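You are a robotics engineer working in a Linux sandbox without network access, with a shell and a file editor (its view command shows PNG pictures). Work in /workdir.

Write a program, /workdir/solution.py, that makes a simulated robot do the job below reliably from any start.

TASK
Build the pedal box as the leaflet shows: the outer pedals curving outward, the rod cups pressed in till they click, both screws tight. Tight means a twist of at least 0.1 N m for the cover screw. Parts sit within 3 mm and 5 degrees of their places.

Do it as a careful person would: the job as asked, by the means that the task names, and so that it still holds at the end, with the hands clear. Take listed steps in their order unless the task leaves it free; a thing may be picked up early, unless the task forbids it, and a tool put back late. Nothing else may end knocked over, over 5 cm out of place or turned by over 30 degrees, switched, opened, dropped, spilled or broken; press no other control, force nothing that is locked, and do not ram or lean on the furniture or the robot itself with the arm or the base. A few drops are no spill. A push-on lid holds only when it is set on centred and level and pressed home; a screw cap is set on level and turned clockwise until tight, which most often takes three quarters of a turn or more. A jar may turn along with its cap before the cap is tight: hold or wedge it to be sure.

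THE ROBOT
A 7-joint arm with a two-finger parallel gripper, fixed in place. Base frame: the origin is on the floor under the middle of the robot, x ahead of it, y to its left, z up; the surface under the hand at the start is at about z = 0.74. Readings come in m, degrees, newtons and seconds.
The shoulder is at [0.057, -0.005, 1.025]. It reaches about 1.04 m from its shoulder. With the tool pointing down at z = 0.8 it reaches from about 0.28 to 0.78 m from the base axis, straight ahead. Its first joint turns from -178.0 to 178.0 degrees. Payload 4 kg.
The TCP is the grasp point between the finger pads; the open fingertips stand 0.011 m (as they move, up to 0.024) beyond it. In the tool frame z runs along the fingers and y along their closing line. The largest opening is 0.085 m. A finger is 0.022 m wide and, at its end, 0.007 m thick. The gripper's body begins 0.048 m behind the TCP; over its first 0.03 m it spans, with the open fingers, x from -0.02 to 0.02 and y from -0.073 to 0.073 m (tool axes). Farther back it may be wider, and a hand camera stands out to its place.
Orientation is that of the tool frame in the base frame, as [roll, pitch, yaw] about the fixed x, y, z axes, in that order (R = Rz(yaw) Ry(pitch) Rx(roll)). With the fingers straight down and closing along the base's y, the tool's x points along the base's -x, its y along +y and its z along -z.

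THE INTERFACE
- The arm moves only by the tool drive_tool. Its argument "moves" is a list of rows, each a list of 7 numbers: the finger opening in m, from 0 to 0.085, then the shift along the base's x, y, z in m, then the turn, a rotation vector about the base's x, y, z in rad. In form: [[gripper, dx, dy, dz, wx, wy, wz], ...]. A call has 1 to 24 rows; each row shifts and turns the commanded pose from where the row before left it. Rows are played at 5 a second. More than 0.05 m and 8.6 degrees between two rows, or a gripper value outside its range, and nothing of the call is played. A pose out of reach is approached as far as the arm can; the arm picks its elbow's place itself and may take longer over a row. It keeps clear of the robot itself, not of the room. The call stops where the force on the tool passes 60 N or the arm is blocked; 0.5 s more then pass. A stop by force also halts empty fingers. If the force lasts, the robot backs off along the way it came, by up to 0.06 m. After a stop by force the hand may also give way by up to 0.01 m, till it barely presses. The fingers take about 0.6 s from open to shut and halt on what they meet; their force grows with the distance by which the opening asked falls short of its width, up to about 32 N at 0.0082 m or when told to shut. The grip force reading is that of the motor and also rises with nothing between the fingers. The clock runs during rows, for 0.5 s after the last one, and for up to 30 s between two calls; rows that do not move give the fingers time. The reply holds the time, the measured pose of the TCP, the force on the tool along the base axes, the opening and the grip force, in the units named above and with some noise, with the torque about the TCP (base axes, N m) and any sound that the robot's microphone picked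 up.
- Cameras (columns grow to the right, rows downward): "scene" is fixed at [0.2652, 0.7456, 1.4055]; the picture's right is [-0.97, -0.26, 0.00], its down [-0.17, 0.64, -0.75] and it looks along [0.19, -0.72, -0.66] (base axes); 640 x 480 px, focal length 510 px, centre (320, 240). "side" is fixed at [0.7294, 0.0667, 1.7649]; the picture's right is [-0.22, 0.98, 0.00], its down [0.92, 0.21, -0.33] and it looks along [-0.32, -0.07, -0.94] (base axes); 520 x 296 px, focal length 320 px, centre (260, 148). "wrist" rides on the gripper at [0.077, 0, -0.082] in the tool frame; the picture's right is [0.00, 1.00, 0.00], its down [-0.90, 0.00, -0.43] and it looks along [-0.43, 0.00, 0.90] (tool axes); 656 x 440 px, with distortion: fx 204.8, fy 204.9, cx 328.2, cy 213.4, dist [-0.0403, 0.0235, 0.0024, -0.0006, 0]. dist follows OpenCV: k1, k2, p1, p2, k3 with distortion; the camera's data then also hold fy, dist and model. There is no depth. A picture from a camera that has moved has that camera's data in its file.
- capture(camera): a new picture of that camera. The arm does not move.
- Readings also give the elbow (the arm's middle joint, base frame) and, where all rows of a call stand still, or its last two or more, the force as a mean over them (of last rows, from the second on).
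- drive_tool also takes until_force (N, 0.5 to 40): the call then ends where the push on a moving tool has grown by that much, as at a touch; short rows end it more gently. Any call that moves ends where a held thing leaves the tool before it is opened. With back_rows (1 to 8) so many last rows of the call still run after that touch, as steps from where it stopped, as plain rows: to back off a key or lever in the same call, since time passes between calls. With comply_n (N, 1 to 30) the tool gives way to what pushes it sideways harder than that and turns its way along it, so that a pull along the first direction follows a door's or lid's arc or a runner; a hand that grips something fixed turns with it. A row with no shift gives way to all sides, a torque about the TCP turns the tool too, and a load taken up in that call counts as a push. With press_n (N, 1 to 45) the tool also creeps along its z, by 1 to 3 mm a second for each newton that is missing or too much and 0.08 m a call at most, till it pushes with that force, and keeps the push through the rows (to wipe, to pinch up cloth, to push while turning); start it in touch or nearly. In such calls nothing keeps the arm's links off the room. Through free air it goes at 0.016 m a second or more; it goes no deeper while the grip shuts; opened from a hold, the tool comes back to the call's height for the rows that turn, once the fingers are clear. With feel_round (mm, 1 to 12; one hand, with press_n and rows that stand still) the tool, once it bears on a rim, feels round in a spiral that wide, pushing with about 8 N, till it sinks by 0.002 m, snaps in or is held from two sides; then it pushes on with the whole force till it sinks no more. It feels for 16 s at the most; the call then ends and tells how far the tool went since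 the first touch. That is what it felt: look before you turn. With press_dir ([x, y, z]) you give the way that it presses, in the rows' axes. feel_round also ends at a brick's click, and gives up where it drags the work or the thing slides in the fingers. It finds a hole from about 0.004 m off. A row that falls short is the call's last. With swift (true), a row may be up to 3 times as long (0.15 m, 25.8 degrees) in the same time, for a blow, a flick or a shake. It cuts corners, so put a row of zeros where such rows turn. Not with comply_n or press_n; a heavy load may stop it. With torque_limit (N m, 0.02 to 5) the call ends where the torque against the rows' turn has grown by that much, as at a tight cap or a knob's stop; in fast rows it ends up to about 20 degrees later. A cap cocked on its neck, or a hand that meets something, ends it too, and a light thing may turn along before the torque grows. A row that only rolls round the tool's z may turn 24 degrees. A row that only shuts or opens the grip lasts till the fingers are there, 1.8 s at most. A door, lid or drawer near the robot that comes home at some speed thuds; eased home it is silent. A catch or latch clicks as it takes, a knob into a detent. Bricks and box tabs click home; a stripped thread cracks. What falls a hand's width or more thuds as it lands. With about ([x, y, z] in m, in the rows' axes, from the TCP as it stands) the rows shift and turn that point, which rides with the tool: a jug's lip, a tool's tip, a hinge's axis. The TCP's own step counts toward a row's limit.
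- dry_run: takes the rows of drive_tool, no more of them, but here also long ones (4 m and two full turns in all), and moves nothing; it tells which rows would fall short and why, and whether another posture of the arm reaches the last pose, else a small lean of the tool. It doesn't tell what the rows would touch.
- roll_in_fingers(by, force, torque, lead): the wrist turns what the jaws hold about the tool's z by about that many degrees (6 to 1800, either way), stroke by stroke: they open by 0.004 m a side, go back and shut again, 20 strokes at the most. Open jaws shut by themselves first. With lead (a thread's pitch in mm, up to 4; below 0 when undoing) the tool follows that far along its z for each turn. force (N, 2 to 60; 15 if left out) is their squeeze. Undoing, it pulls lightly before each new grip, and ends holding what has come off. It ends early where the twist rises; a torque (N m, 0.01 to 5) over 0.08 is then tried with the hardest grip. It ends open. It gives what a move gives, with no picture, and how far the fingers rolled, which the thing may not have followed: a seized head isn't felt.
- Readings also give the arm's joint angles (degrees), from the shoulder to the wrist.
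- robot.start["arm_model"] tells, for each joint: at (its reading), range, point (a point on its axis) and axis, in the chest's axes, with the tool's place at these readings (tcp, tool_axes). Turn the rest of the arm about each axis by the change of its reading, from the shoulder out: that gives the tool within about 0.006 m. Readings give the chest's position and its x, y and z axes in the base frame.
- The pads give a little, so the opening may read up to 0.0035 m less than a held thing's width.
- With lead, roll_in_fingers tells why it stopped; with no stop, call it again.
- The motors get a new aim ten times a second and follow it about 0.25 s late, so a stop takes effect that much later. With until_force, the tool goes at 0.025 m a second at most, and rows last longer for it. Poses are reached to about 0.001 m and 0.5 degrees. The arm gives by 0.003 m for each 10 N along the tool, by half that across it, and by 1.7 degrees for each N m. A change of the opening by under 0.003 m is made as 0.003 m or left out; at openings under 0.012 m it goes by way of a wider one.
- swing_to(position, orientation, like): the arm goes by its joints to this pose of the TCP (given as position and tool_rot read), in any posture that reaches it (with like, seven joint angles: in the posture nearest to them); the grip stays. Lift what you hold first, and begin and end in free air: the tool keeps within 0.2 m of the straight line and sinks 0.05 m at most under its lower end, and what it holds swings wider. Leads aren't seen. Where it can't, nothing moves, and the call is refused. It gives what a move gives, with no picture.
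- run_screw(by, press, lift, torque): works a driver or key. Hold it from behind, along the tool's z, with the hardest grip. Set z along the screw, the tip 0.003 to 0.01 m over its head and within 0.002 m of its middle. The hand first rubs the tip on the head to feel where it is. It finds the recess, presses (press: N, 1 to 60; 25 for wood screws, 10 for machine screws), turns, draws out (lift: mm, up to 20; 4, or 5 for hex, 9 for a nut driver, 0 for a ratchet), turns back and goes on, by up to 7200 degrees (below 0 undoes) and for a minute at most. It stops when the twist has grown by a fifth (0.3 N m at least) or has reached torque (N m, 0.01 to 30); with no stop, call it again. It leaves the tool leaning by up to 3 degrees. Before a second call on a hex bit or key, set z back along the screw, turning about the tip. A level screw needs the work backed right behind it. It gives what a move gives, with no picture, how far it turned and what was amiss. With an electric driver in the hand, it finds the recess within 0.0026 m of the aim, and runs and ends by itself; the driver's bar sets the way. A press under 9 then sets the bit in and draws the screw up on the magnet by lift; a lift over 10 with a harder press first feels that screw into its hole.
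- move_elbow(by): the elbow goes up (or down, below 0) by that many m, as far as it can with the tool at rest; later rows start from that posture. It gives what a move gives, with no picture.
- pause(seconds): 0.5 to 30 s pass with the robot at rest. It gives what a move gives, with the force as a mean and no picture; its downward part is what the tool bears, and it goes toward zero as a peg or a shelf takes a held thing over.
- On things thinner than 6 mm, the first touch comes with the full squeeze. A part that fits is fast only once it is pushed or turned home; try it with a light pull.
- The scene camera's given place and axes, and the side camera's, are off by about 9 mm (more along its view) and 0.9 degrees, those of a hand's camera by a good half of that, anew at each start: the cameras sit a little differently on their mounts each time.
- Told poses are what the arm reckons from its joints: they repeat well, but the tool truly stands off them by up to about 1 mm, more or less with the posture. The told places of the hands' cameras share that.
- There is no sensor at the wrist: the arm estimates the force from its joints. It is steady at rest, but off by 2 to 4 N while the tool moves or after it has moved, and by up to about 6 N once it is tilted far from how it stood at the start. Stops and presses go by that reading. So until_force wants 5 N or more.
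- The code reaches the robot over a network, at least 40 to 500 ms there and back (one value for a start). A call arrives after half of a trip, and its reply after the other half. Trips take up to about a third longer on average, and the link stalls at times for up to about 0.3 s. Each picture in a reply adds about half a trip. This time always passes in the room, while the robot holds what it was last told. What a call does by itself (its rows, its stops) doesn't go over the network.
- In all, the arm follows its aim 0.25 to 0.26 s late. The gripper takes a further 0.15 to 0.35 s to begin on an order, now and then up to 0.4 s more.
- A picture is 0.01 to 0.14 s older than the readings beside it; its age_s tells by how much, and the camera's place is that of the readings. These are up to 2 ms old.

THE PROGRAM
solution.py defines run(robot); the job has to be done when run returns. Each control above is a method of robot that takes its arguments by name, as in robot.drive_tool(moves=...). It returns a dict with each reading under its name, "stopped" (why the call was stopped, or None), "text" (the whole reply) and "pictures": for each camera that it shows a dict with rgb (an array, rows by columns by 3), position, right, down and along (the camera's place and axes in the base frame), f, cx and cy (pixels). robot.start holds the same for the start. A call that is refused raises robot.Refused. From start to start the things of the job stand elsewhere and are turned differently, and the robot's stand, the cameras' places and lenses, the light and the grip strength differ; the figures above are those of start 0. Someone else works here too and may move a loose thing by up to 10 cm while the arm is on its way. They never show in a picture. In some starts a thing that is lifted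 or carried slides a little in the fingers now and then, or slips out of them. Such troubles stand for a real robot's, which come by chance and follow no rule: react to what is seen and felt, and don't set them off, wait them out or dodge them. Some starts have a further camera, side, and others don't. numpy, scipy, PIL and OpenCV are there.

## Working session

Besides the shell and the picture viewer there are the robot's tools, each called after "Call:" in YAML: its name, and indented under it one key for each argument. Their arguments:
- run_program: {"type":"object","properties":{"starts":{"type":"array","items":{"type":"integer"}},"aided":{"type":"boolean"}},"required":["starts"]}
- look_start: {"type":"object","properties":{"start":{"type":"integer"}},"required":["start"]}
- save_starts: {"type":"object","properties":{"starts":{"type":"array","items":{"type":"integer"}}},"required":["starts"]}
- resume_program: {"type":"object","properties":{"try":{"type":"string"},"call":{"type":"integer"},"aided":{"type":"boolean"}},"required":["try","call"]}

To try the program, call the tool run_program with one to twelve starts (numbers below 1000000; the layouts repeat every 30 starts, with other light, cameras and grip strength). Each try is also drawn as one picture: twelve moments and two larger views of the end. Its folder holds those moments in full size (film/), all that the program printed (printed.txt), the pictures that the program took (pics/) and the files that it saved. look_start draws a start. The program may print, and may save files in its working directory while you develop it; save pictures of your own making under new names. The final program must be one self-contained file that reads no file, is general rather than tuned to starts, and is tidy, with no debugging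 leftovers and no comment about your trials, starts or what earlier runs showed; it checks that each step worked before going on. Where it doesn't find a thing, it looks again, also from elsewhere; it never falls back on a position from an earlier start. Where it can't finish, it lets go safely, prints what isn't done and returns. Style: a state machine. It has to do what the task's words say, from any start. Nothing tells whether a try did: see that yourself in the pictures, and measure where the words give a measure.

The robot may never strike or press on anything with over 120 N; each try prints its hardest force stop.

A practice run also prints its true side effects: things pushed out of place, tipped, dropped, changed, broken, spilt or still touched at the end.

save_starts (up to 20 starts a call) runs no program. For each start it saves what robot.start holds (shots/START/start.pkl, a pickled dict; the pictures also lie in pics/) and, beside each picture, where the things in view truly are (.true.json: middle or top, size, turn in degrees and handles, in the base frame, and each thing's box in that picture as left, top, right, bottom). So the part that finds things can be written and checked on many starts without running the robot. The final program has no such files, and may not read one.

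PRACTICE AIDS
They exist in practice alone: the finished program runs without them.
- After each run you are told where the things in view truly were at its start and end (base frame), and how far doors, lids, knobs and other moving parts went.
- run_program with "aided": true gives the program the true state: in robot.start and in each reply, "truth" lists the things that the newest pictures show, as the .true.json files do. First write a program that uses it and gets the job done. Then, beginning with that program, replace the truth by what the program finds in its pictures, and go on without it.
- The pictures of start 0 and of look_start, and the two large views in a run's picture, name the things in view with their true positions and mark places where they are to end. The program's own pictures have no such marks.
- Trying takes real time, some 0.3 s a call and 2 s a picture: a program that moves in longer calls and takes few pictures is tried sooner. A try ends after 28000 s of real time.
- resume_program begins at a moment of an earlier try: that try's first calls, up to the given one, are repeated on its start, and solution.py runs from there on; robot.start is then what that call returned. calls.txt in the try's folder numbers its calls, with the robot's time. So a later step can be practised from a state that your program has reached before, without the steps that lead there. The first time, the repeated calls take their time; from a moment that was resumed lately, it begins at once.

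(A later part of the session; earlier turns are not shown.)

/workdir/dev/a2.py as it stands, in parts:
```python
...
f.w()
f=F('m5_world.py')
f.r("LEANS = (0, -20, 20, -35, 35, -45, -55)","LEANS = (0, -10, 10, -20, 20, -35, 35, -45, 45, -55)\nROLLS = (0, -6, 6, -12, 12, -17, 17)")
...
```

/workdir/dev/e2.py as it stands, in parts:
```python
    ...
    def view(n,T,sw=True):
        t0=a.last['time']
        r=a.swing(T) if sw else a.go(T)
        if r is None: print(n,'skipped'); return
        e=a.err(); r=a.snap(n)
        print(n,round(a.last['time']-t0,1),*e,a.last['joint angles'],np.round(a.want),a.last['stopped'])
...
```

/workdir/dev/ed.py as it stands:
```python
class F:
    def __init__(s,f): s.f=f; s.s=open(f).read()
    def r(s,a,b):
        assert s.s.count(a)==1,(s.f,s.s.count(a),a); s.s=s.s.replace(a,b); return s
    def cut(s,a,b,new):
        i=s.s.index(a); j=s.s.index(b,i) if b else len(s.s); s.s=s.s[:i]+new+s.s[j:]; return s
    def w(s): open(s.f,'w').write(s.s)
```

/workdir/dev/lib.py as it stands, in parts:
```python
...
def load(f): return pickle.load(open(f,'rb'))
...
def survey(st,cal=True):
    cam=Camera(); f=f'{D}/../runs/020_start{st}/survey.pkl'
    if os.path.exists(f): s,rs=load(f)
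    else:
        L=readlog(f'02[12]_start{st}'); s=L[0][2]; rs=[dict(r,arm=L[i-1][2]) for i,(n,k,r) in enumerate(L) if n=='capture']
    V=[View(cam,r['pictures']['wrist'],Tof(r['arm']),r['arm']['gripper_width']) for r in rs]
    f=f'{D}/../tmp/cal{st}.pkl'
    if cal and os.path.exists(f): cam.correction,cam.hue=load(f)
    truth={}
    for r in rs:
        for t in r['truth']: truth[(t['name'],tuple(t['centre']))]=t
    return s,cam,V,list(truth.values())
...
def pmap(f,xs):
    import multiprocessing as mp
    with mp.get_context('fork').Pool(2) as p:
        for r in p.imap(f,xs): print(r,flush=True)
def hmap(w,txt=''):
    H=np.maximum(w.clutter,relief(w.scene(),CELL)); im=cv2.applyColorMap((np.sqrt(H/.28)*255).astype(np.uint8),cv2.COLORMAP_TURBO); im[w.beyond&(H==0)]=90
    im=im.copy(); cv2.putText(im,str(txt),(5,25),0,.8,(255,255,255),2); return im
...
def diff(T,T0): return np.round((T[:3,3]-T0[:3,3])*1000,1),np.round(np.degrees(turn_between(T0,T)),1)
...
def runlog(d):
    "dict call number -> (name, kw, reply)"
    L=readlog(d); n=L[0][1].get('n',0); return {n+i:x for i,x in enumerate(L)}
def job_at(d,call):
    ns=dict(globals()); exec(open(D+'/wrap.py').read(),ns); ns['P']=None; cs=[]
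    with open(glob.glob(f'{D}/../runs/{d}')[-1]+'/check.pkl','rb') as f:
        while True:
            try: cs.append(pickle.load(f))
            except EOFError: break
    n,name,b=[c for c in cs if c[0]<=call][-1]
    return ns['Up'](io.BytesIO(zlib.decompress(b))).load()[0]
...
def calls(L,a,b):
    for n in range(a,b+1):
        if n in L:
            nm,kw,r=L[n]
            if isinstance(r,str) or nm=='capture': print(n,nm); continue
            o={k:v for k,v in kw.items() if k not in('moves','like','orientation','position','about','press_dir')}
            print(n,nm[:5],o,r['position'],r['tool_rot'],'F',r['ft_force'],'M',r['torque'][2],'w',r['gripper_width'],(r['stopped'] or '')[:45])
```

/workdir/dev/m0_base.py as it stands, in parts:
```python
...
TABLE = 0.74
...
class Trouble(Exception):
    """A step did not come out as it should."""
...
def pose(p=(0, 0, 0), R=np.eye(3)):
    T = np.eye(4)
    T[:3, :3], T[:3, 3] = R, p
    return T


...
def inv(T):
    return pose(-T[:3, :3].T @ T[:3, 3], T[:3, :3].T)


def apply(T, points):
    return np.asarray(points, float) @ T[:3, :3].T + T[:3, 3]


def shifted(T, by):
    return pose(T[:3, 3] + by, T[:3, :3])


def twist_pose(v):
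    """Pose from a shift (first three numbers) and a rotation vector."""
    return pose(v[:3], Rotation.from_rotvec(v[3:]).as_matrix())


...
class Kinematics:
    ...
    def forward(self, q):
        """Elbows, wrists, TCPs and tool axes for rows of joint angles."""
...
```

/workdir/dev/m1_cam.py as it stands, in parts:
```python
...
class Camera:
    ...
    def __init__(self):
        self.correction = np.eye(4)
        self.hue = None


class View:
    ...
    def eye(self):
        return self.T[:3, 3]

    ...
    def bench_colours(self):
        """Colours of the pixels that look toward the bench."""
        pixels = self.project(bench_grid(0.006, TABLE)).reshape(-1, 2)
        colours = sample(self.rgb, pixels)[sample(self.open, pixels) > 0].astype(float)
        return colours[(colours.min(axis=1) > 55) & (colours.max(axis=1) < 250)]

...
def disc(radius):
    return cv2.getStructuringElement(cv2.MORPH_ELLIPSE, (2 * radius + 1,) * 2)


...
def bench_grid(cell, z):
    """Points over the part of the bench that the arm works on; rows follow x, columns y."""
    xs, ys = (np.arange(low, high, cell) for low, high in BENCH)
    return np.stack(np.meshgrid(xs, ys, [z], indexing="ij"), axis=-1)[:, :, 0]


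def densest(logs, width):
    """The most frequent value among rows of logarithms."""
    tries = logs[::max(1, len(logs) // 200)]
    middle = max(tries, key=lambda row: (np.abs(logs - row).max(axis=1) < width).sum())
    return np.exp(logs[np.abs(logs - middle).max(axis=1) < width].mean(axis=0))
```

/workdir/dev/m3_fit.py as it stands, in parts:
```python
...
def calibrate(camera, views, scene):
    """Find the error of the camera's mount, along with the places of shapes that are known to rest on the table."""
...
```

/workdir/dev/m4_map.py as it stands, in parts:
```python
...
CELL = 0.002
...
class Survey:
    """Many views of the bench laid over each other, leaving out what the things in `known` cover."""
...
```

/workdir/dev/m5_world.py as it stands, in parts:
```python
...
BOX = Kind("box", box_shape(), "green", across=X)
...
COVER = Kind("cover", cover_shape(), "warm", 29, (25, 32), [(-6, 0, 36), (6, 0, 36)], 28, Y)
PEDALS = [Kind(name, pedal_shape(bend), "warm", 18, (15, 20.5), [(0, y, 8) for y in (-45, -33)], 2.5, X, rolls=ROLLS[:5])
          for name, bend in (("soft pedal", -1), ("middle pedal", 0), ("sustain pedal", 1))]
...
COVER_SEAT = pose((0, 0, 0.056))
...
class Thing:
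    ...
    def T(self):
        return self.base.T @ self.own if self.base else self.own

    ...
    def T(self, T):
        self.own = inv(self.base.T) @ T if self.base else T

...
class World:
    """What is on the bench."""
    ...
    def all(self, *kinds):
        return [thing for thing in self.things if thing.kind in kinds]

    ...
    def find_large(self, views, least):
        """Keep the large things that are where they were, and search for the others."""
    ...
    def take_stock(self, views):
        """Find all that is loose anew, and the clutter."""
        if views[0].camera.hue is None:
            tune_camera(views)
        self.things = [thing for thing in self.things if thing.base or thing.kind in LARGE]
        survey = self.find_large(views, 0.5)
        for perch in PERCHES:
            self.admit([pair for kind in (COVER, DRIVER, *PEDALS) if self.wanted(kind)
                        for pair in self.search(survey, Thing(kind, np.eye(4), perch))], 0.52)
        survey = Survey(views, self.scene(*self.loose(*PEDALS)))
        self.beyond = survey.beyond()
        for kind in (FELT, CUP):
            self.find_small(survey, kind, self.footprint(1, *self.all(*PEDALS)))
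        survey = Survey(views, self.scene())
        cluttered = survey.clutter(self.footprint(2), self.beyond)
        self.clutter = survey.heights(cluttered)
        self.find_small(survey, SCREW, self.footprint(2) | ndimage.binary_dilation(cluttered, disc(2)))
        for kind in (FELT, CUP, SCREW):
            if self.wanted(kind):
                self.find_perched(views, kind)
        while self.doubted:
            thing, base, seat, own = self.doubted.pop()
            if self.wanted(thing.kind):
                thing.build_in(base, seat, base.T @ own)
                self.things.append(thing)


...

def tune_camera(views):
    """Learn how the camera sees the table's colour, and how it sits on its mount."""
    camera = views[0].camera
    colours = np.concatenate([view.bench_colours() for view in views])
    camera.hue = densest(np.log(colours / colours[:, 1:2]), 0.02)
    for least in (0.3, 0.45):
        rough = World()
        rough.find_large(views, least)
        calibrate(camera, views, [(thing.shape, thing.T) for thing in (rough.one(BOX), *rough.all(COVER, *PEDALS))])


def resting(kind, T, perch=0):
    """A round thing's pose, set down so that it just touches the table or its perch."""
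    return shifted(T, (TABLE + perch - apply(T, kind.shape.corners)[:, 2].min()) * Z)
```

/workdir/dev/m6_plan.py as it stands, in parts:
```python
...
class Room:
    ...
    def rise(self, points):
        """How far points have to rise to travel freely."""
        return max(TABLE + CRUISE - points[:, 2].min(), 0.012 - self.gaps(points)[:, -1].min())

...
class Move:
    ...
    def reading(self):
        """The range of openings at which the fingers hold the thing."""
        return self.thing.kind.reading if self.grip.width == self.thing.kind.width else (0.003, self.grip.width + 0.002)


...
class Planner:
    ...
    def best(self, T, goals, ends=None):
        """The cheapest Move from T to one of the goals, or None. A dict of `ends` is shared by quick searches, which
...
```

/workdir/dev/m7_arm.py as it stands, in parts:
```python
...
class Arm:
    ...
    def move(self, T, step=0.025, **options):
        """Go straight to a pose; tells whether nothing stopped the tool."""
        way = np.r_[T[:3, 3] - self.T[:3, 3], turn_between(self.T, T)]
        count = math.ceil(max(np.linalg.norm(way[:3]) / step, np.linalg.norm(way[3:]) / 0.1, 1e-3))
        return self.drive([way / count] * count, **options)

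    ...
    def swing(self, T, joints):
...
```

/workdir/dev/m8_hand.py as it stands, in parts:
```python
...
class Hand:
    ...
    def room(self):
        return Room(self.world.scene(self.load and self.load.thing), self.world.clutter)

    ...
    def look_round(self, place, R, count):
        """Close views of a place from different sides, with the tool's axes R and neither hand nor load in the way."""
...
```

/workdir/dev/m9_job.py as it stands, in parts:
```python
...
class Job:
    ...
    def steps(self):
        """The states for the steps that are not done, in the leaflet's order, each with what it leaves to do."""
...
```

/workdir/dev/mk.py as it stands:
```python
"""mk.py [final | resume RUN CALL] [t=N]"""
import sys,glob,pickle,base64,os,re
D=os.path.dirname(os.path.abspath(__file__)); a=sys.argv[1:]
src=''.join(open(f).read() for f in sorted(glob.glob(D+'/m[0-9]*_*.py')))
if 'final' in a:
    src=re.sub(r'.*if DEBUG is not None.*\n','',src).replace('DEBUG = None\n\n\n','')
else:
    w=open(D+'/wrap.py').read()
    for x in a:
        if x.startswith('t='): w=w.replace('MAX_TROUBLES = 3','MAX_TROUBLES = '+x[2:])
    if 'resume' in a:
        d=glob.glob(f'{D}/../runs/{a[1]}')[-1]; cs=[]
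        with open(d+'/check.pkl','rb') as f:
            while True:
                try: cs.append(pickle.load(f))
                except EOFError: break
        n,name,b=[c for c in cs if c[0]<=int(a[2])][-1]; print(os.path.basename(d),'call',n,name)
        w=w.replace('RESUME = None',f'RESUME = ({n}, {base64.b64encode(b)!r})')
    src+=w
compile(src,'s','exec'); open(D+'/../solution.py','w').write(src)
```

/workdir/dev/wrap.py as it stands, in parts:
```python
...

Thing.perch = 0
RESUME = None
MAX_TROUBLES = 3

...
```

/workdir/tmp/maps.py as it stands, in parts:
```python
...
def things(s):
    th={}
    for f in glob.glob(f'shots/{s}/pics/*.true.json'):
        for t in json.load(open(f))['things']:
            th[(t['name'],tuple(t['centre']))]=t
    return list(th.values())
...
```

```bash
cd /workdir/dev; cat > /tmp/e.py <<'EOF'
from ed import F
f=F('m5_world.py')
f.cut('def tune_camera','def resting','''def tune_camera(views):
    """Learn how the camera sees the table's colour, and how it sits on its mount: first roughly, so that the views
    agree best on where the brass and wood lie, then by the borders of the large parts."""
    camera, survey = views[0].camera, Survey(views)
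    colours = np.concatenate([view.bench_colours() for view in views])
    camera.hue = densest(np.log(colours / colours[:, 1:2]), 0.02)
    points = bench_grid(CELL, TABLE + 0.01)
    points = points[cv2.dilate(survey.shares(points, "warm")[0], disc(6)) > 0.7][::3]

    def blur(shift):
        camera.correction = pose(shift)
        shares = survey.shares(points, "warm")[0]
        return -(shares ** 3).sum() / shares.sum()

    blur(optimize.minimize(blur, np.zeros(3), method="Nelder-Mead",
                           options={"initial_simplex": 0.006 * np.eye(4)[:, 1:], "xatol": 0.0005, "fatol": 1}).x)
    for least in (0.25, 0.35, 0.45):
        rough = World()
        rough.find_large(views, least)
        calibrate(camera, views, [(thing.shape, thing.T) for thing in (rough.one(BOX), *rough.all(COVER, *PEDALS))])
    camera.tuned = True


''')
f.r("if views[0].camera.hue is None:","if not views[0].camera.tuned:")
f.w()
F('m1_cam.py').r("        self.hue = None\n","        self.hue, self.tuned = None, False\n").w()
F('lib.py').r("cam.correction,cam.hue=load(f)\n    truth","cam.correction,cam.hue=load(f); cam.tuned=True\n    truth").w()
F('wrap.py').r("Thing.perch = 0\n","Thing.perch = 0\nCamera.tuned = True\n").w()
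EOF
PYTHONPATH=. python /tmp/e.py; cat > tcal.py <<'EOF'
from lib import *
def one(st):
    s,cam,V,truth=survey(st); true=cam.correction.copy(); rng=np.random.default_rng(st+int(sys.argv[1]))
    e=twist_pose(np.r_[rng.normal(size=3)*(.005,.005,.010),rng.normal(size=3)*.009])
    for v in V: v.told=v.told@true@inv(e)
    cam.correction=np.eye(4); t0=time.time()
    try: tune_camera(V)
    except Trouble: return f'{st} FAIL {diff(e,np.eye(4))}'
    d=diff(cam.correction,e); a=diff(e,np.eye(4))
    return f'{st} {a[0].round().astype(int).tolist()} {np.linalg.norm(a[1]):.1f} -> {np.linalg.norm(d[0]):.1f} {np.linalg.norm(d[1]):.1f} {time.time()-t0:.0f}s'
pmap(one,range(30))
EOF
timeout 570 python tcal.py 0 | paste - - -
```

```text
0 [1, -1, 6] 0.4 -> 0.0 0.0 30s	1 [2, 4, 3] 0.9 -> 0.0 0.0 29s	2 [1, -3, -4] 1.7 -> 0.1 0.0 29s
3 [10, -13, 4] 0.4 -> 0.2 0.0 24s	4 [-3, -1, 17] 0.9 -> 0.1 0.0 26s	5 [-4, -7, -2] 0.6 -> 0.1 0.0 29s
6 [5, 9, -26] 0.9 -> 0.0 0.0 29s	7 [0, 2, -3] 0.7 -> 0.0 0.0 28s	8 [-9, -7, -14] 1.2 -> 0.1 0.0 29s
9 [-4, 1, -17] 0.7 -> 0.0 0.0 28s	10 [-6, -4, -8] 0.2 -> 0.0 0.0 27s	11 [0, 7, 12] 0.5 -> 0.1 0.0 26s
12 [0, 5, 7] 1.1 -> 0.0 0.0 29s	13 [9, -15, 10] 0.7 -> 0.0 0.0 27s	14 [4, -5, -16] 1.6 -> 0.0 0.0 30s
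15 [-7, -5, 4] 0.6 -> 0.1 0.0 30s	16 [-3, 3, 10] 1.0 -> 0.0 0.0 32s	17 [6, 2, -5] 1.2 -> 0.1 0.0 31s
18 [-2, -6, 7] 1.3 -> 0.0 0.0 31s	19 [-2, 5, 4] 0.8 -> 0.0 0.0 31s	20 [-2, 6, 14] 0.4 -> 0.1 0.0 29s
21 [2, 8, -18] 1.0 -> 0.1 0.0 31s	22 [-7, -6, -13] 1.1 -> 0.0 0.0 30s	23 [3, 1, -1] 1.6 -> 0.1 0.0 30s
24 [7, 2, -12] 0.2 -> 0.0 0.0 29s	25 [2, 0, -5] 1.3 -> 0.1 0.0 27s	26 [-10, -15, 12] 1.1 -> 0.1 0.0 25s
27 [6, 4, 10] 0.7 -> 0.1 0.0 27s	28 [-6, 1, -2] 0.6 -> 0.0 0.0 26s	29 [-2, 0, -2] 0.1 -> 0.1 0.0 27s
```

```bash
cd /workdir/dev; cat > t9.py <<'EOF'
from lib import *
L=runlog('029_start5'); calls(L,1157,1165)
for n in range(1165,1216):
    if L[n][0]=='capture':
        t=[(t['centre'],t['yaw'],t['tilt']) for t in L[n][2]['truth'] if 'driver' in t['name']]
        if t: print(n,t); break
print([(t['centre'],t['yaw']) for t in L[1072][2]['truth'] if 'driver' in t['name']])
j=job_at('029_start11',559); h=j.hand; a=j.arm
def travel(T,joints,room,points):
    print('from',a.joints,'to',joints.round(),T[:3,3])
    def route(lift, step):
        up = np.eye(7)[1] * lift
        corners = [a.joints, a.joints - up, joints - up, joints]
        return np.concatenate([np.linspace(p, b, math.ceil(np.abs(b - p).max() / step) + 1)[1:] for p, b in zip(corners, corners[1:])] + [[joints]])
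    for lift in (0,8,22,45):
        _, _, places, axes = a.kinematics.forward(route(lift, 4))
        print(lift,np.round([room.rise(points @ R.T + place)*1000 for place, R in zip(places, axes)]).astype(int).tolist())
    print(room.rise(apply(T,points)), places[-1]); raise SystemExit
a.travel=travel; w=j.world; box=w.one(BOX)
cv2.imwrite('../tmp/a.png',hmap(w))
h.look_round((box.T@COVER_SEAT)[:3,3],(h.load.goal@inv(h.load.hold))[:3,:3],2)
EOF
python t9.py
```

```text
1157 capture
1158 drive {} [0.5749, 0.2215, 0.9977] [-179.5, 35.1, -142.1] F [0.8, -0.4, 0.5] M 0.13 w 0.0321 
1159 swing {} [0.5705, 0.2197, 1.0367] [-179.0, 39.0, -141.8] F [0.2, -1.2, 1.0] M 0.21 w 0.0321 
1160 swing {} [0.612, 0.2539, 1.0104] [-154.5, 27.7, -88.6] F [-0.2, -0.8, 2.6] M 0.16 w 0.0321 
1161 swing {} [0.6478, 0.2848, 0.9782] [-144.5, 9.4, -45.2] F [2.0, -0.2, 1.9] M 0.29 w 0.0321 
1162 swing {} [0.6787, 0.3091, 0.9449] [-142.3, -11.6, -5.7] F [1.0, -0.1, 2.6] M 0.11 w 0.0321 
1163 swing {} [0.7057, 0.3232, 0.9143] [-150.5, -35.6, 34.9] F [1.0, -0.8, 0.5] M 0.16 w 0.0321 
1164 swing {} [0.7124, 0.3255, 0.9045] [-158.0, -42.4, 50.7] F [1.8, -0.7, 0.4] M 0.34 w 0.0 the held thing left the tool; the commanded p
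1165 drive {} [0.7127, 0.3255, 0.9056] [-158.0, -42.4, 50.8] F [1.2, -0.8, 1.2] M 0.23 w 0.0 
1167 [([0.745, 0.384, 0.752], 70.0, 101)]
[([0.72, 0.388, 0.755], 89.0)]
from [-14.6  26.2   0.6 109.2  -0.6  44.7  -8.3] to [  2.  19. -28. 124.  14.  39.  40.] [0.3512 0.1366 0.8699]
0 [3, 4, 5, 10, 10, 10, 10, 10, 3, 2, 1, 1, 0, 0]
8 [16, -20, -19, -38, -36, -35, -33, -32, -31, -31, -31, -30, -31, -31, -32, -15, 0, 0]
22 [19, -15, -48, -74, -94, -114, -113, -110, -106, -102, -98, -96, -94, -92, -92, -92, -92, -94, -95, -78, -61, -45, -29, -14, 0, 0]
45 [18, -16, -51, -76, -96, -117, -138, -160, -182, -204, -226, -248, -246, -240, -232, -224, -218, -213, -209, -207, -206, -206, -207, -209, -213, -193, -174, -154, -135, -116, -98, -80, -63, -46, -30, -15, 0, 0]
-6.784743617493927e-05 [0.3512 0.1366 0.8699]
```

```bash
cd /workdir/dev; cat > /tmp/e.py <<'EOF'
from ed import F
f=F('m7_arm.py')
f.r('''    def travel(self, T, joints, room, points):
        """Swing to a pose by the joints, raising the shoulder as far as it takes to keep `points` of the tool clear."""''','''    def travel(self, T, joints, room, points):
        """Swing to a pose by the joints, raising the shoulder as far as it takes to keep `points` of the tool clear.
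        Where that is not enough, begin and end higher up."""''')
f.r('''        if lift is None:
            raise Trouble("the arm has no clear way")
''','''        if lift is None:
            higher = shifted(T, 0.04 * Z)
            posture = self.kinematics.best(joints, higher, pull=1 / 30)
            if not posture or self.T[2, 3] > TABLE + 0.4 or not self.move(shifted(self.T, 0.04 * Z)):
                raise Trouble("the arm has no clear way")
            self.travel(higher, posture[1], room, points)
            return self.swing(T, joints)
''')
f.w()
f=F('m8_hand.py')
f.r('''        """Tell whether there is a load, and forget it if it has left the fingers."""
        if self.load and (self.arm.dropped or self.arm.opening < self.load.reading[0]):
''','''        """Tell whether there is a load; one that has left the fingers has to be found anew."""
        if self.load and (self.arm.dropped or self.arm.opening < self.load.reading[0]):
            self.world.things.remove(self.load.thing)
''')
f.r("[space[::8, ::8] * CELL > 0.045]","[space[::8, ::8] * CELL > 0.06]")
f.r('''    labels, _ = ndimage.label(patch < (patch.min() + np.median(patch)) / 2)
    cells = np.argwhere((labels > 0) & (labels == labels.flat[patch.argmin()]))
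    if len(cells) < 100 or cells[:, 0].min() == 0 or patch.min() > 0.8 * np.median(patch):
''','''    darkest, table = (patch + (np.hypot(steps[:, None], steps) > 0.016)).argmin(), np.median(patch)
    labels, _ = ndimage.label(patch < (patch.flat[darkest] + table) / 2)
    cells = np.argwhere(labels == labels.flat[darkest])
    if len(cells) < 100 or cells[:, 0].min() == 0 or patch.flat[darkest] > 0.8 * table:
''')
f.w()
EOF
PYTHONPATH=. python /tmp/e.py; cd ../runs; for s in 0 9 11; do echo "## $s"; awk '/TAKE screwdriver/{p=1} p' 029_start$s/trace.txt | grep -E 'tip|head|lower|twist|TIGHT' | cut -d']' -f2- | cut -c1-60 | sed 's/ F\[.*//' | tr '\n' ';' | sed 's/  */ /g'; echo; done; for s in 0 8; do grep -B3 -A8 'did not close' 029_start$s/trace.txt | cut -c1-110 | grep -v '=='; done
```

```text
## 0
 tip d[0.5, 1.8, -1.1]; lower 1.0 (240,34,0); tip d[-0.3, -0.5, -1.0]; head 0.72 d[-0.7, -0.3, -0.0] err[0, -1, -1] tilt0; lower -0.8 (240,34,0); twist False 72 dz-1.4 M0.19; twist True 21 dz0.0 M0.17; twist False 17 dz0.1 M0.56; tip d[0.3, -0.6, 0.2]; lower 1.5 (240,35,0); tip d[-0.5, -0.8, -1.5]; head 0.78 d[-0.4, -0.4, -0.0] err[0, -1, -1] tilt0; lower -0.4 (240,35,0); twist True 23 dz-1.0 M-0.07; twist True 4 dz-0.2 M-0.06; twist False 13 dz-0.2 M0.69; TIGHT [] -> [38.0]; tip d[0.7, -0.7, -0.6]; lower 0.0 (140,35,0); tip d[-0.0, 0.0, -0.0]; head 0.53 d[-0.3, 0.3, -0.0] err[0, 1, 0] tilt0; lower -1.6 (140,35,0); twist True 16 dz0.1 M0.33; twist True 6 dz0.0 M0.4; twist False 14 dz0.0 M0.8; TIGHT [38.0] -> [121.0, 38.0]; lower -1.2 (265,-52,0);
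## 9
 tip d[1.5, -1.5, -1.3]; lower -0.1 (120,34,1); tip d[0.0, -0.0, 0.1]; head 0.57 d[-0.6, 0.5, -0.0] err[0, 0, 0] tilt0; lower -0.5 (120,35,0); twist True 57 dz-1.1 M0.06; twist True 5 dz-0.1 M0.03; twist False 14 dz-0.1 M0.66; TIGHT [] -> [-119.0]; tip d[1.8, -3.0, -1.8]; lower -0.8 (160,37,-1); tip d[0.5, -0.2, 0.8]; head 0.65 d[-0.9, 0.5, 0.0] err[0, 0, 0] tilt0; lower -0.5 (160,37,0); twist True 49 dz-0.8 M0.12; twist True 4 dz-0.1 M0.07; twist True 9 dz0.0 M0.1; TIGHT [-119.0] -> [-119.0, -157.0]; lower -0.7 (259,-49,0);
## 11
 tip d[-2.8, -1.0, -1.6]; lower 0.1 (0,34,0); tip d[0.1, -0.0, -0.1]; head 0.86 d[0.7, 0.3, -0.0] err[2, 0, 0] tilt0; lower -0.6 (0,34,0); twist True 42 dz-0.9 M0.09; twist True 5 dz-0.3 M0.12; twist False 14 dz-0.1 M0.7; TIGHT [] -> [-77.0, -133.0]; tip d[0.9, -0.3, -0.6]; lower 0.1 (160,35,0); tip d[-0.0, 0.0, -0.1]; head 0.65 d[-0.9, 0.2, -0.0] err[-1, 0, 0] tilt0; lower -0.6 (160,35,0); twist False 72 dz-1.1 M0.11; twist True 15 dz0.2 M0.1; twist True 5 dz0.0 M0.16; twist False 14 dz-0.1 M0.55; TIGHT [-77.0, -133.0] -> [-108.0]; lower -0.5 (261,-52,0);
[175 293s]   lower -0.9 (200,-35,0) F[1.4, -1.6, 2.3]
[177 296s] TAKE felt at [0.48, -0.304, 0.749] (210,-10,0) c2/5
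[186 308s]   confirm True moved[-1.0, -1.8, 0.0] up1.00 err[1, 0, 0] tilt0
[193 321s] TROUBLE the fingers did not close on the felt
[252 406s] stock missing [] cpu 83
[252 406s] TAKE felt at [0.417, -0.319, 0.749] (30,10,0) c2/5
[262 430s]   confirm True moved[-0.7, -0.8, 0.0] up1.00 err[1, 0, 0] tilt0
[271 446s]   load 0.32 d[0.0, 0.0, 0.0] r[0.0, 0.0, 0.0] err[1, 0, 0] tilt1
[271 446s]   took (0,10,0) w18.5 c2
[277 453s]   load 0.3 d[0.0, 0.0, 0.0] r[0.0, 0.0, 0.0] err[0, 1, 0] tilt1
[99 183s]   sits 0.9 d[-0.1, -0.3, -1.2] err[-1, 0, -1] tilt0
[99 183s] TAKE felt at [0.715, -0.132, 0.749] (15,0,0) c1/5
[110 202s]   confirm True moved[0.0, 0.6, 0.0] up1.00 err[-1, 0, 0] tilt0
[117 216s] TROUBLE the fingers did not close on the felt
[178 312s] stock missing [] cpu 71
[178 312s] TAKE felt at [0.743, -0.211, 0.749] (15,0,0) c3/2
[188 340s]   confirm True moved[-0.0, -0.3, 0.0] up1.00 err[0, -1, 0] tilt0
[198 357s]   load 0.48 d[-1.6, -0.0, -0.1] r[0.0, -0.2, 0.0] err[0, 0, 0] tilt0
[198 357s]   took (15,0,0) w18.3 c3
[206 371s]   load 0.44 d[-0.6, 0.0, -0.4] r[-0.0, -0.2, 0.0] err[-1, 0, 0] tilt1
```

```bash
cd /workdir/dev
python mk.py t=10
```

```text
(no output)
```

Call:
run_program:
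  starts: [10,13,14,15,16,17,18,19,20,21]
  aided: true

```text
start 10: the program ran to its end; ended at 1728 s after 957 calls; force stops 0; side effects: none; picture: runs/030_start10/film.png
truly, at the start (base frame, m): pedal box middle [0.471, 0.106, 0.772], turned 172.0 degrees; felt buffer middle [0.649, 0.043, 0.749], turned 154.0 degrees; soft pedal middle [0.476, 0.507, 0.748], turned -102.0 degrees; felt buffer middle [0.547, -0.208, 0.749], turned -11.0 degrees; sostenuto pedal middle [0.455, 0.328, 0.747], turned -89.0 degrees; felt buffer middle [0.669, -0.052, 0.749], turned 179.0 degrees; sustain pedal middle [0.469, 0.411, 0.748], turned -90.0 degrees; pedal box cover middle [0.494, -0.072, 0.768], turned 3.0 degrees; rod cup middle [0.724, -0.026, 0.749], turned -175.0 degrees; rod cup middle [0.384, 0.371, 0.749], turned -70.0 degrees; rod cup middle [0.398, 0.238, 0.749], turned 46.0 degrees; cover screw middle [0.638, 0.327, 0.744], turned 162.0 degrees; cover screw middle [0.459, 0.231, 0.744], turned -171.0 degrees; parts block middle [0.658, 0.18, 0.751], turned -90.0 degrees; black plug middle [0.392, -0.261, 0.747], turned 0.0 degrees; red plug middle [0.47, -0.273, 0.747], turned 0.0 degrees
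truly, at the end (base frame, m): pedal box middle [0.471, 0.106, 0.772], turned 172.0 degrees; felt buffer middle [0.547, 0.141, 0.759], turned 85.0 degrees; soft pedal middle [0.553, 0.146, 0.775], turned 171.0 degrees; felt buffer middle [0.409, 0.161, 0.759], turned 100.0 degrees; sostenuto pedal middle [0.479, 0.157, 0.775], turned 171.0 degrees; felt buffer middle [0.477, 0.151, 0.759], turned 109.0 degrees; sustain pedal middle [0.404, 0.168, 0.775], turned 172.0 degrees; pedal box cover middle [0.475, 0.126, 0.824], turned -8.0 degrees; rod cup middle [0.463, 0.051, 0.786], turned -90.0 degrees; rod cup middle [0.394, 0.061, 0.786], turned 178.0 degrees; rod cup middle [0.532, 0.041, 0.786], turned -92.0 degrees; cross screwdriver middle [0.681, 0.403, 0.756], turned 92.0 degrees; parts block middle [0.658, 0.18, 0.751], turned -90.0 degrees; leaflet middle [0.868, 0.187, 0.873], turned -85.0 degrees; hammer head middle [0.608, 0.638, 0.778], turned -180.0 degrees; hammer head middle [0.564, 0.638, 0.778], turned 180.0 degrees
The pedal box is built.

start 13: the program ran to its end; ended at 1737 s after 954 calls; force stops 0; side effects: none; picture: runs/030_start13/film.png
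truly, at the start (base frame, m): pedal box middle [0.391, 0.05, 0.772], turned 94.0 degrees; felt buffer middle [0.658, 0.217, 0.749], turned -11.0 degrees; soft pedal middle [0.441, 0.375, 0.748], turned -90.0 degrees; felt buffer middle [0.742, -0.198, 0.749], turned -161.0 degrees; sostenuto pedal middle [0.445, 0.233, 0.747], turned -92.0 degrees; felt buffer middle [0.658, -0.119, 0.749], turned -60.0 degrees; sustain pedal middle [0.419, 0.311, 0.748], turned -90.0 degrees; pedal box cover middle [0.403, -0.171, 0.768], turned 0.0 degrees; rod cup middle [0.553, 0.009, 0.749], turned 147.0 degrees; rod cup middle [0.46, 0.431, 0.749], turned -178.0 degrees; rod cup middle [0.615, 0.133, 0.749], turned 137.0 degrees; cover screw middle [0.697, -0.202, 0.744], turned 2.0 degrees; cover screw middle [0.353, -0.271, 0.744], turned -119.0 degrees; hammer head middle [0.382, 0.538, 0.778], turned -180.0 degrees; hammer head middle [0.426, 0.538, 0.778], turned -180.0 degrees; hammer head middle [0.47, 0.538, 0.778], turned 180.0 degrees
truly, at the end (base frame, m): pedal box middle [0.39, 0.05, 0.772], turned 94.0 degrees; felt buffer middle [0.439, -0.018, 0.759], turned -117.0 degrees; soft pedal middle [0.446, -0.023, 0.775], turned 93.0 degrees; felt buffer middle [0.431, 0.122, 0.759], turned 81.0 degrees; sostenuto pedal middle [0.441, 0.053, 0.775], turned 93.0 degrees; felt buffer middle [0.435, 0.052, 0.759], turned -41.0 degrees; sustain pedal middle [0.437, 0.128, 0.775], turned 94.0 degrees; pedal box cover middle [0.41, 0.051, 0.824], turned 94.0 degrees; rod cup middle [0.335, 0.047, 0.786], turned 97.0 degrees; rod cup middle [0.331, 0.116, 0.786], turned -24.0 degrees; rod cup middle [0.339, -0.024, 0.786], turned 30.0 degrees; cover screw middle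 [0.403, 0.167, 0.803], turned 118.0 degrees; cover screw middle [0.418, -0.065, 0.803], turned 29.0 degrees; cross screwdriver middle [0.61, 0.304, 0.755], turned 89.0 degrees; parts block middle [0.652, 0.062, 0.751], turned -89.0 degrees; leaflet middle [0.806, 0.113, 0.873], turned -95.0 degrees
The pedal box is built.

start 14: the program ran to its end; ended at 1573 s after 898 calls; force stops 0; side effects: none; picture: runs/030_start14/film.png
truly, at the start (base frame, m): pedal box middle [0.529, 0.081, 0.772], turned 23.0 degrees; felt buffer middle [0.766, -0.033, 0.749], turned 11.0 degrees; soft pedal middle [0.522, 0.472, 0.748], turned -95.0 degrees; felt buffer middle [0.763, -0.101, 0.749], turned -53.0 degrees; sostenuto pedal middle [0.531, 0.294, 0.747], turned -87.0 degrees; felt buffer middle [0.714, -0.134, 0.749], turned 2.0 degrees; sustain pedal middle [0.543, 0.383, 0.748], turned -87.0 degrees; pedal box cover middle [0.532, -0.105, 0.768], turned 0.0 degrees; rod cup middle [0.607, 0.463, 0.763], turned -32.0 degrees; rod cup middle [0.621, 0.236, 0.749], turned 145.0 degrees; rod cup middle [0.441, 0.237, 0.749], turned -105.0 degrees; cover screw middle [0.581, 0.235, 0.744], turned -102.0 degrees; cover screw middle [0.779, 0.098, 0.744], turned -71.0 degrees; hammer head middle [0.482, 0.589, 0.778], turned -180.0 degrees
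truly, at the end (base frame, m): pedal box middle [0.529, 0.081, 0.772], turned 23.0 degrees; felt buffer middle [0.547, 0.039, 0.759], turned 94.0 degrees; soft pedal middle [0.48, 0.004, 0.775], turned 23.0 degrees; felt buffer middle [0.611, 0.066, 0.759], turned 59.0 degrees; sostenuto pedal middle [0.549, 0.033, 0.775], turned 22.0 degrees; felt buffer middle [0.482, 0.012, 0.759], turned 100.0 degrees; sustain pedal middle [0.619, 0.063, 0.775], turned 23.0 degrees; pedal box cover middle [0.529, -0.184, 0.768], turned 20.0 degrees; rod cup middle [0.508, 0.132, 0.786], turned -54.0 degrees; rod cup middle [0.621, 0.236, 0.749], turned 145.0 degrees; rod cup middle [0.441, 0.237, 0.749], turned -105.0 degrees; cover screw middle [0.581, 0.235, 0.744], turned -102.0 degrees; cover screw middle [0.779, 0.098, 0.744], turned -71.0 degrees; parts block middle [0.708, 0.13, 0.751], turned -90.0 degrees; black plug middle [0.442, -0.311, 0.747], turned 0.0 degrees; red plug middle [0.52, -0.323, 0.747], turned 0.0 degrees
fit_felt: the fingers did not close on the felt
fit_cup: a place cannot be looked at
fit_cup: a place cannot be looked at
fit_cup: a place cannot be looked at
fit_cup: a place cannot be looked at
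fit_cup: a place cannot be looked at
fit_cup: a place cannot be looked at
Not done: 2 rod cups to press in, 1 cover to put on, 2 screws to set in

start 15: the program ran to its end; ended at 1717 s after 865 calls; force stops 0; side effects: none; picture: runs/030_start15/film.png
truly, at the start (base frame, m): pedal box middle [0.485, 0.18, 0.772], turned -90.0 degrees; felt buffer middle [0.338, 0.184, 0.749], turned 46.0 degrees; soft pedal middle [0.439, 0.499, 0.748], turned -81.0 degrees; felt buffer middle [0.69, 0.235, 0.749], turned 87.0 degrees; sostenuto pedal middle [0.441, 0.352, 0.747], turned -90.0 degrees; felt buffer middle [0.667, -0.128, 0.749], turned -35.0 degrees; sustain pedal middle [0.419, 0.411, 0.748], turned -90.0 degrees; pedal box cover middle [0.447, -0.037, 0.768], turned -4.0 degrees; rod cup middle [0.498, 0.534, 0.749], turned -148.0 degrees; rod cup middle [0.656, 0.335, 0.749], turned 105.0 degrees; rod cup middle [0.346, 0.234, 0.749], turned -104.0 degrees; cover screw middle [0.687, 0.276, 0.744], turned -156.0 degrees; cover screw middle [0.43, -0.175, 0.744], turned -156.0 degrees; hammer head middle [0.382, 0.639, 0.778], turned -180.0 degrees; hammer head middle [0.426, 0.639, 0.778], turned -180.0 degrees; hammer head middle [0.47, 0.639, 0.778], turned -180.0 degrees
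truly, at the end (base frame, m): pedal box middle [0.485, 0.18, 0.772], turned -90.0 degrees; felt buffer middle [0.44, 0.18, 0.759], turned 46.0 degrees; soft pedal middle [0.434, 0.255, 0.775], turned -90.0 degrees; felt buffer middle [0.439, 0.25, 0.759], turned 179.0 degrees; sostenuto pedal middle [0.434, 0.181, 0.775], turned -90.0 degrees; felt buffer middle [0.44, 0.11, 0.759], turned 85.0 degrees; sustain pedal middle [0.434, 0.105, 0.775], turned -90.0 degrees; pedal box cover middle [0.465, 0.18, 0.824], turned 90.0 degrees; rod cup middle [0.541, 0.18, 0.786], turned -41.0 degrees; rod cup middle [0.541, 0.111, 0.786], turned -65.0 degrees; rod cup middle [0.541, 0.249, 0.786], turned -36.0 degrees; cover screw middle [0.465, 0.064, 0.803], turned 49.0 degrees; cover screw middle [0.465, 0.296, 0.803], turned 38.0 degrees; cross screwdriver middle [0.604, 0.415, 0.755], turned 91.0 degrees; parts block middle [0.608, 0.18, 0.751], turned -90.0 degrees; leaflet middle [0.827, 0.172, 0.873], turned -92.0 degrees
The pedal box is built.

start 16: the program ran to its end; ended at 2604 s after 1632 calls; force stops 0; side effects: none; picture: runs/030_start16/film.png
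truly, at the start (base frame, m): pedal box middle [0.485, 0.13, 0.772], turned -90.0 degrees; felt buffer middle [0.619, -0.168, 0.749], turned 3.0 degrees; soft pedal middle [0.438, 0.452, 0.748], turned -97.0 degrees; felt buffer middle [0.637, -0.035, 0.749], turned -138.0 degrees; sostenuto pedal middle [0.439, 0.302, 0.747], turned -87.0 degrees; felt buffer middle [0.612, -0.081, 0.749], turned -82.0 degrees; sustain pedal middle [0.407, 0.39, 0.748], turned -97.0 degrees; pedal box cover middle [0.424, -0.081, 0.768], turned -179.0 degrees; rod cup middle [0.418, 0.352, 0.749], turned 106.0 degrees; rod cup middle [0.543, 0.384, 0.749], turned 66.0 degrees; rod cup middle [0.604, -0.124, 0.749], turned -10.0 degrees; cover screw middle [0.672, 0.243, 0.744], turned 81.0 degrees; cover screw middle [0.366, 0.064, 0.744], turned -67.0 degrees; yellow plug middle [0.459, -0.329, 0.747], turned 0.0 degrees; red plug middle [0.42, -0.323, 0.747], turned 0.0 degrees; black plug middle [0.342, -0.311, 0.747], turned 0.0 degrees
truly, at the end (base frame, m): pedal box middle [0.485, 0.13, 0.772], turned -90.0 degrees; felt buffer middle [0.44, 0.131, 0.759], turned 107.0 degrees; soft pedal middle [0.434, 0.205, 0.775], turned -90.0 degrees; felt buffer middle [0.44, 0.061, 0.759], turned 33.0 degrees; sostenuto pedal middle [0.434, 0.13, 0.775], turned -90.0 degrees; felt buffer middle [0.44, 0.201, 0.759], turned -111.0 degrees; sustain pedal middle [0.434, 0.055, 0.775], turned -90.0 degrees; pedal box cover middle [0.465, 0.13, 0.824], turned -90.0 degrees; rod cup middle [0.541, 0.2, 0.786], turned 163.0 degrees; rod cup middle [0.541, 0.06, 0.786], turned 176.0 degrees; rod cup middle [0.541, 0.129, 0.786], turned -39.0 degrees; cover screw middle [0.472, -0.233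, 0.752], turned -83.0 degrees; black plug middle [0.342, -0.311, 0.747], turned 0.0 degrees; red plug middle [0.42, -0.323, 0.747], turned 0.0 degrees; yellow plug middle [0.459, -0.329, 0.747], turned 0.0 degrees; blue plug middle [0.381, -0.351, 0.747], turned 0.0 degrees
fit_felt: the fingers did not close on the felt
fit_screw: the arm was stopped on its way (the held thing left the tool; the commanded pose is now the measured one)
fit_screw: the screw is not where it was seen
fit_screw: the screw is not where it was seen
fit_screw: not seen: screw
fit_screw: the screw is not where it was seen
fit_screw: not seen: screw
fit_screw: the screw is not where it was seen
fit_screw: no way to grip the next part was found
fit_screw: the screw is not where it was seen
Not done: 1 screws to set in, 1 screws to tighten

start 17: the program ran to its end; ended at 1808 s after 1151 calls; force stops 0; side effects: none; picture: runs/030_start17/film.png
truly, at the start (base frame, m): pedal box middle [0.514, 0.255, 0.772], turned 180.0 degrees; felt buffer middle [0.768, 0.181, 0.749], turned 59.0 degrees; soft pedal middle [0.538, 0.563, 0.748], turned -83.0 degrees; felt buffer middle [0.774, -0.025, 0.749], turned -49.0 degrees; sostenuto pedal middle [0.491, 0.377, 0.747], turned -91.0 degrees; felt buffer middle [0.648, 0.133, 0.749], turned -134.0 degrees; sustain pedal middle [0.519, 0.461, 0.748], turned -90.0 degrees; pedal box cover middle [0.579, -0.003, 0.768], turned -176.0 degrees; rod cup middle [0.581, 0.446, 0.751], turned -77.0 degrees; rod cup middle [0.475, 0.34, 0.753], turned -161.0 degrees; rod cup middle [0.582, 0.135, 0.749], turned 90.0 degrees; cover screw middle [0.542, 0.135, 0.744], turned -14.0 degrees; cover screw middle [0.635, 0.399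, 0.744], turned 152.0 degrees
truly, at the end (base frame, m): pedal box middle [0.514, 0.255, 0.772], turned 180.0 degrees; felt buffer middle [0.445, 0.3, 0.759], turned -15.0 degrees; soft pedal middle [0.59, 0.306, 0.775], turned 180.0 degrees; felt buffer middle [0.514, 0.301, 0.759], turned -96.0 degrees; sostenuto pedal middle [0.514, 0.307, 0.775], turned 179.0 degrees; felt buffer middle [0.585, 0.299, 0.759], turned 165.0 degrees; sustain pedal middle [0.439, 0.307, 0.775], turned -180.0 degrees; pedal box cover middle [0.579, -0.003, 0.768], turned -176.0 degrees; rod cup middle [0.444, 0.2, 0.786], turned -87.0 degrees; rod cup middle [0.584, 0.199, 0.786], turned 140.0 degrees; rod cup middle [0.58, 0.138, 0.749], turned -1.0 degrees; cover screw middle [0.542, 0.135, 0.744], turned -14.0 degrees; cover screw middle [0.49, 0.127, 0.744], turned 141.0 degrees; parts block middle [0.708, 0.23, 0.751], turned -90.0 degrees; black plug middle [0.442, -0.211, 0.747], turned 0.0 degrees; red plug middle [0.52, -0.223, 0.747], turned 0.0 degrees
fit_cup: the box is not where it was seen
fit_cup: the box is not where it was seen
fit_cup: the box is not where it was seen
fit_cup: the box is not where it was seen
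fit_cup: the box is not where it was seen
fit_cup: the box is not where it was seen
Not done: 1 rod cups to press in, 1 cover to put on, 2 screws to set in

start 18: the program ran to its end; ended at 1699 s after 961 calls; force stops 0; side effects: none; picture: runs/030_start18/film.png
truly, at the start (base frame, m): pedal box middle [0.529, 0.076, 0.772], turned -86.0 degrees; felt buffer middle [0.412, -0.057, 0.749], turned 93.0 degrees; soft pedal middle [0.47, 0.378, 0.748], turned -91.0 degrees; felt buffer middle [0.829, -0.144, 0.749], turned -50.0 degrees; sostenuto pedal middle [0.491, 0.252, 0.747], turned -90.0 degrees; felt buffer middle [0.681, -0.154, 0.749], turned -147.0 degrees; sustain pedal middle [0.469, 0.311, 0.748], turned -90.0 degrees; pedal box cover middle [0.471, -0.18, 0.768], turned -11.0 degrees; rod cup middle [0.653, -0.105, 0.749], turned 127.0 degrees; rod cup middle [0.4, 0.22, 0.749], turned -10.0 degrees; rod cup middle [0.696, 0.133, 0.749], turned -146.0 degrees; cover screw middle [0.708, 0.023, 0.744], turned -40.0 degrees; cover screw middle [0.686, -0.05, 0.744], turned 101.0 degrees; hammer head middle [0.432, 0.539, 0.778], turned -180.0 degrees; hammer head middle [0.476, 0.539, 0.778], turned -180.0 degrees; hammer head middle [0.52, 0.539, 0.778], turned -180.0 degrees
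truly, at the end (base frame, m): pedal box middle [0.529, 0.076, 0.772], turned -86.0 degrees; felt buffer middle [0.484, 0.073, 0.759], turned -83.0 degrees; soft pedal middle [0.473, 0.148, 0.775], turned -87.0 degrees; felt buffer middle [0.488, 0.004, 0.759], turned 2.0 degrees; sostenuto pedal middle [0.478, 0.074, 0.775], turned -87.0 degrees; felt buffer middle [0.48, 0.144, 0.759], turned -40.0 degrees; sustain pedal middle [0.482, -0.001, 0.775], turned -87.0 degrees; pedal box cover middle [0.509, 0.075, 0.824], turned 94.0 degrees; rod cup middle [0.585, 0.08, 0.786], turned -51.0 degrees; rod cup middle [0.589, 0.01, 0.786], turned -68.0 degrees; rod cup middle [0.58, 0.149, 0.786], turned -46.0 degrees; cover screw middle [0.516, -0.041, 0.803], turned 171.0 degrees; cover screw middle [0.501, 0.191, 0.803], turned -107.0 degrees; cross screwdriver middle [0.681, 0.348, 0.755], turned 84.0 degrees; parts block middle [0.658, 0.08, 0.751], turned -90.0 degrees; leaflet middle [0.85, 0.129, 0.873], turned -86.0 degrees
The pedal box is built.

start 19: the program ran to its end; ended at 2142 s after 952 calls; force stops 0; side effects: none; picture: runs/030_start19/film.png
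truly, at the start (base frame, m): pedal box middle [0.535, 0.13, 0.772], turned -90.0 degrees; felt buffer middle [0.353, 0.057, 0.749], turned 152.0 degrees; soft pedal middle [0.473, 0.466, 0.748], turned -91.0 degrees; felt buffer middle [0.739, 0.115, 0.749], turned -29.0 degrees; sostenuto pedal middle [0.491, 0.302, 0.747], turned -90.0 degrees; felt buffer middle [0.687, -0.045, 0.749], turned 121.0 degrees; sustain pedal middle [0.469, 0.361, 0.748], turned -90.0 degrees; pedal box cover middle [0.444, -0.153, 0.768], turned 11.0 degrees; rod cup middle [0.426, 0.032, 0.749], turned -15.0 degrees; rod cup middle [0.584, -0.042, 0.749], turned 40.0 degrees; rod cup middle [0.693, 0.006, 0.749], turned -114.0 degrees; cover screw middle [0.389, 0.16, 0.744], turned -160.0 degrees; cover screw middle [0.733, 0.18, 0.744], turned 138.0 degrees; red plug middle [0.47, -0.323, 0.747], turned 0.0 degrees; yellow plug middle [0.509, -0.329, 0.747], turned 0.0 degrees; blue plug middle [0.431, -0.351, 0.747], turned 0.0 degrees
truly, at the end (base frame, m): pedal box middle [0.535, 0.13, 0.772], turned -90.0 degrees; felt buffer middle [0.49, 0.06, 0.759], turned -28.0 degrees; soft pedal middle [0.484, 0.205, 0.775], turned -90.0 degrees; felt buffer middle [0.49, 0.13, 0.759], turned -44.0 degrees; sostenuto pedal middle [0.484, 0.13, 0.775], turned -91.0 degrees; felt buffer middle [0.49, 0.2, 0.759], turned -104.0 degrees; sustain pedal middle [0.484, 0.055, 0.775], turned -91.0 degrees; pedal box cover middle [0.515, 0.13, 0.824], turned 90.0 degrees; rod cup middle [0.591, 0.199, 0.786], turned -65.0 degrees; rod cup middle [0.591, 0.129, 0.786], turned -42.0 degrees; rod cup middle [0.591, 0.059, 0.786], turned -51.0 degrees; cover screw middle [0.515, 0.246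, 0.803], turned -96.0 degrees; cross screwdriver middle [0.71, 0.322, 0.755], turned 90.0 degrees; parts block middle [0.658, 0.13, 0.751], turned -90.0 degrees; leaflet middle [0.882, 0.073, 0.873], turned -90.0 degrees; hammer head middle [0.608, 0.589, 0.778], turned -180.0 degrees
The pedal box is built.

start 20: the program ran to its end; ended at 1808 s after 983 calls; force stops 0; side effects: none; picture: runs/030_start20/film.png
truly, at the start (base frame, m): pedal box middle [0.461, 0.263, 0.772], turned -179.0 degrees; felt buffer middle [0.599, 0.129, 0.749], turned 144.0 degrees; soft pedal middle [0.473, 0.561, 0.748], turned -101.0 degrees; felt buffer middle [0.774, -0.029, 0.749], turned -45.0 degrees; sostenuto pedal middle [0.455, 0.376, 0.747], turned -90.0 degrees; felt buffer middle [0.734, -0.092, 0.749], turned -94.0 degrees; sustain pedal middle [0.469, 0.461, 0.748], turned -90.0 degrees; pedal box cover middle [0.463, -0.003, 0.768], turned -96.0 degrees; rod cup middle [0.396, 0.458, 0.764], turned 173.0 degrees; rod cup middle [0.695, 0.179, 0.749], turned -32.0 degrees; rod cup middle [0.696, 0.053, 0.749], turned 176.0 degrees; cover screw middle [0.68, 0.365, 0.744], turned -141.0 degrees
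truly, at the end (base frame, m): pedal box middle [0.462, 0.263, 0.772], turned -179.0 degrees; felt buffer middle [0.461, 0.308, 0.759], turned 174.0 degrees; soft pedal middle [0.536, 0.316, 0.775], turned -178.0 degrees; felt buffer middle [0.391, 0.306, 0.759], turned -73.0 degrees; sostenuto pedal middle [0.46, 0.314, 0.775], turned -178.0 degrees; felt buffer middle [0.53, 0.31, 0.759], turned 42.0 degrees; sustain pedal middle [0.386, 0.312, 0.775], turned -179.0 degrees; pedal box cover middle [0.461, 0.283, 0.824], turned 1.0 degrees; rod cup middle [0.534, 0.209, 0.786], turned -65.0 degrees; rod cup middle [0.464, 0.207, 0.786], turned -95.0 degrees; rod cup middle [0.394, 0.205, 0.786], turned -81.0 degrees; cross screwdriver middle [0.672, 0.5, 0.755], turned 68.0 degrees; parts block middle [0.658, 0.23, 0.751], turned -90.0 degrees; hammer head middle [0.608, 0.689, 0.778], turned -180.0 degrees; hammer head middle [0.564, 0.689, 0.778], turned 180.0 degrees; leaflet middle [0.86, 0.262, 0.873], turned -93.0 degrees
The pedal box is built.

start 21: the program ran to its end; ended at 1884 s after 1034 calls; force stops 0; side effects: none; picture: runs/030_start21/film.png
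truly, at the start (base frame, m): pedal box middle [0.535, 0.13, 0.772], turned -90.0 degrees; felt buffer middle [0.638, -0.075, 0.749], turned -178.0 degrees; soft pedal middle [0.481, 0.442, 0.748], turned -85.0 degrees; felt buffer middle [0.621, -0.181, 0.749], turned 66.0 degrees; sostenuto pedal middle [0.491, 0.302, 0.747], turned -90.0 degrees; felt buffer middle [0.746, -0.15, 0.749], turned 96.0 degrees; sustain pedal middle [0.469, 0.361, 0.748], turned -90.0 degrees; pedal box cover middle [0.446, -0.143, 0.768], turned -142.0 degrees; rod cup middle [0.415, 0.03, 0.749], turned -179.0 degrees; rod cup middle [0.375, 0.209, 0.749], turned -62.0 degrees; rod cup middle [0.432, 0.07, 0.749], turned -27.0 degrees; cover screw middle [0.405, 0.121, 0.744], turned -157.0 degrees; cover screw middle [0.638, -0.13, 0.744], turned -17.0 degrees; parts block middle [0.658, 0.13, 0.751], turned -90.0 degrees; leaflet middle [0.825, 0.127, 0.873], turned -82.0 degrees; red plug middle [0.47, -0.323, 0.747], turned 0.0 degrees
truly, at the end (base frame, m): pedal box middle [0.535, 0.13, 0.772], turned -90.0 degrees; felt buffer middle [0.49, 0.2, 0.759], turned -27.0 degrees; soft pedal middle [0.484, 0.204, 0.775], turned -90.0 degrees; felt buffer middle [0.49, 0.13, 0.759], turned 157.0 degrees; sostenuto pedal middle [0.484, 0.129, 0.775], turned -90.0 degrees; felt buffer middle [0.49, 0.06, 0.759], turned -101.0 degrees; sustain pedal middle [0.484, 0.056, 0.775], turned -90.0 degrees; pedal box cover middle [0.515, 0.13, 0.824], turned -90.0 degrees; rod cup middle [0.591, 0.199, 0.786], turned -53.0 degrees; rod cup middle [0.591, 0.129, 0.786], turned -50.0 degrees; rod cup middle [0.591, 0.061, 0.786], turned -70.0 degrees; cover screw middle [0.515, 0.246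, 0.803], turned -168.0 degrees; cross screwdriver middle [0.654, 0.412, 0.755], turned 89.0 degrees; parts block middle [0.658, 0.13, 0.751], turned -90.0 degrees; hammer head middle [0.608, 0.589, 0.778], turned -180.0 degrees; hammer head middle [0.564, 0.589, 0.778], turned 180.0 degrees
fit_pedal: the hand was stopped short of its aim (stopped in row 15: the force on the tool changed by as much as was asked; the commanded pose now lies on the row's line, as far along as the tool got)
The pedal box is built.
```

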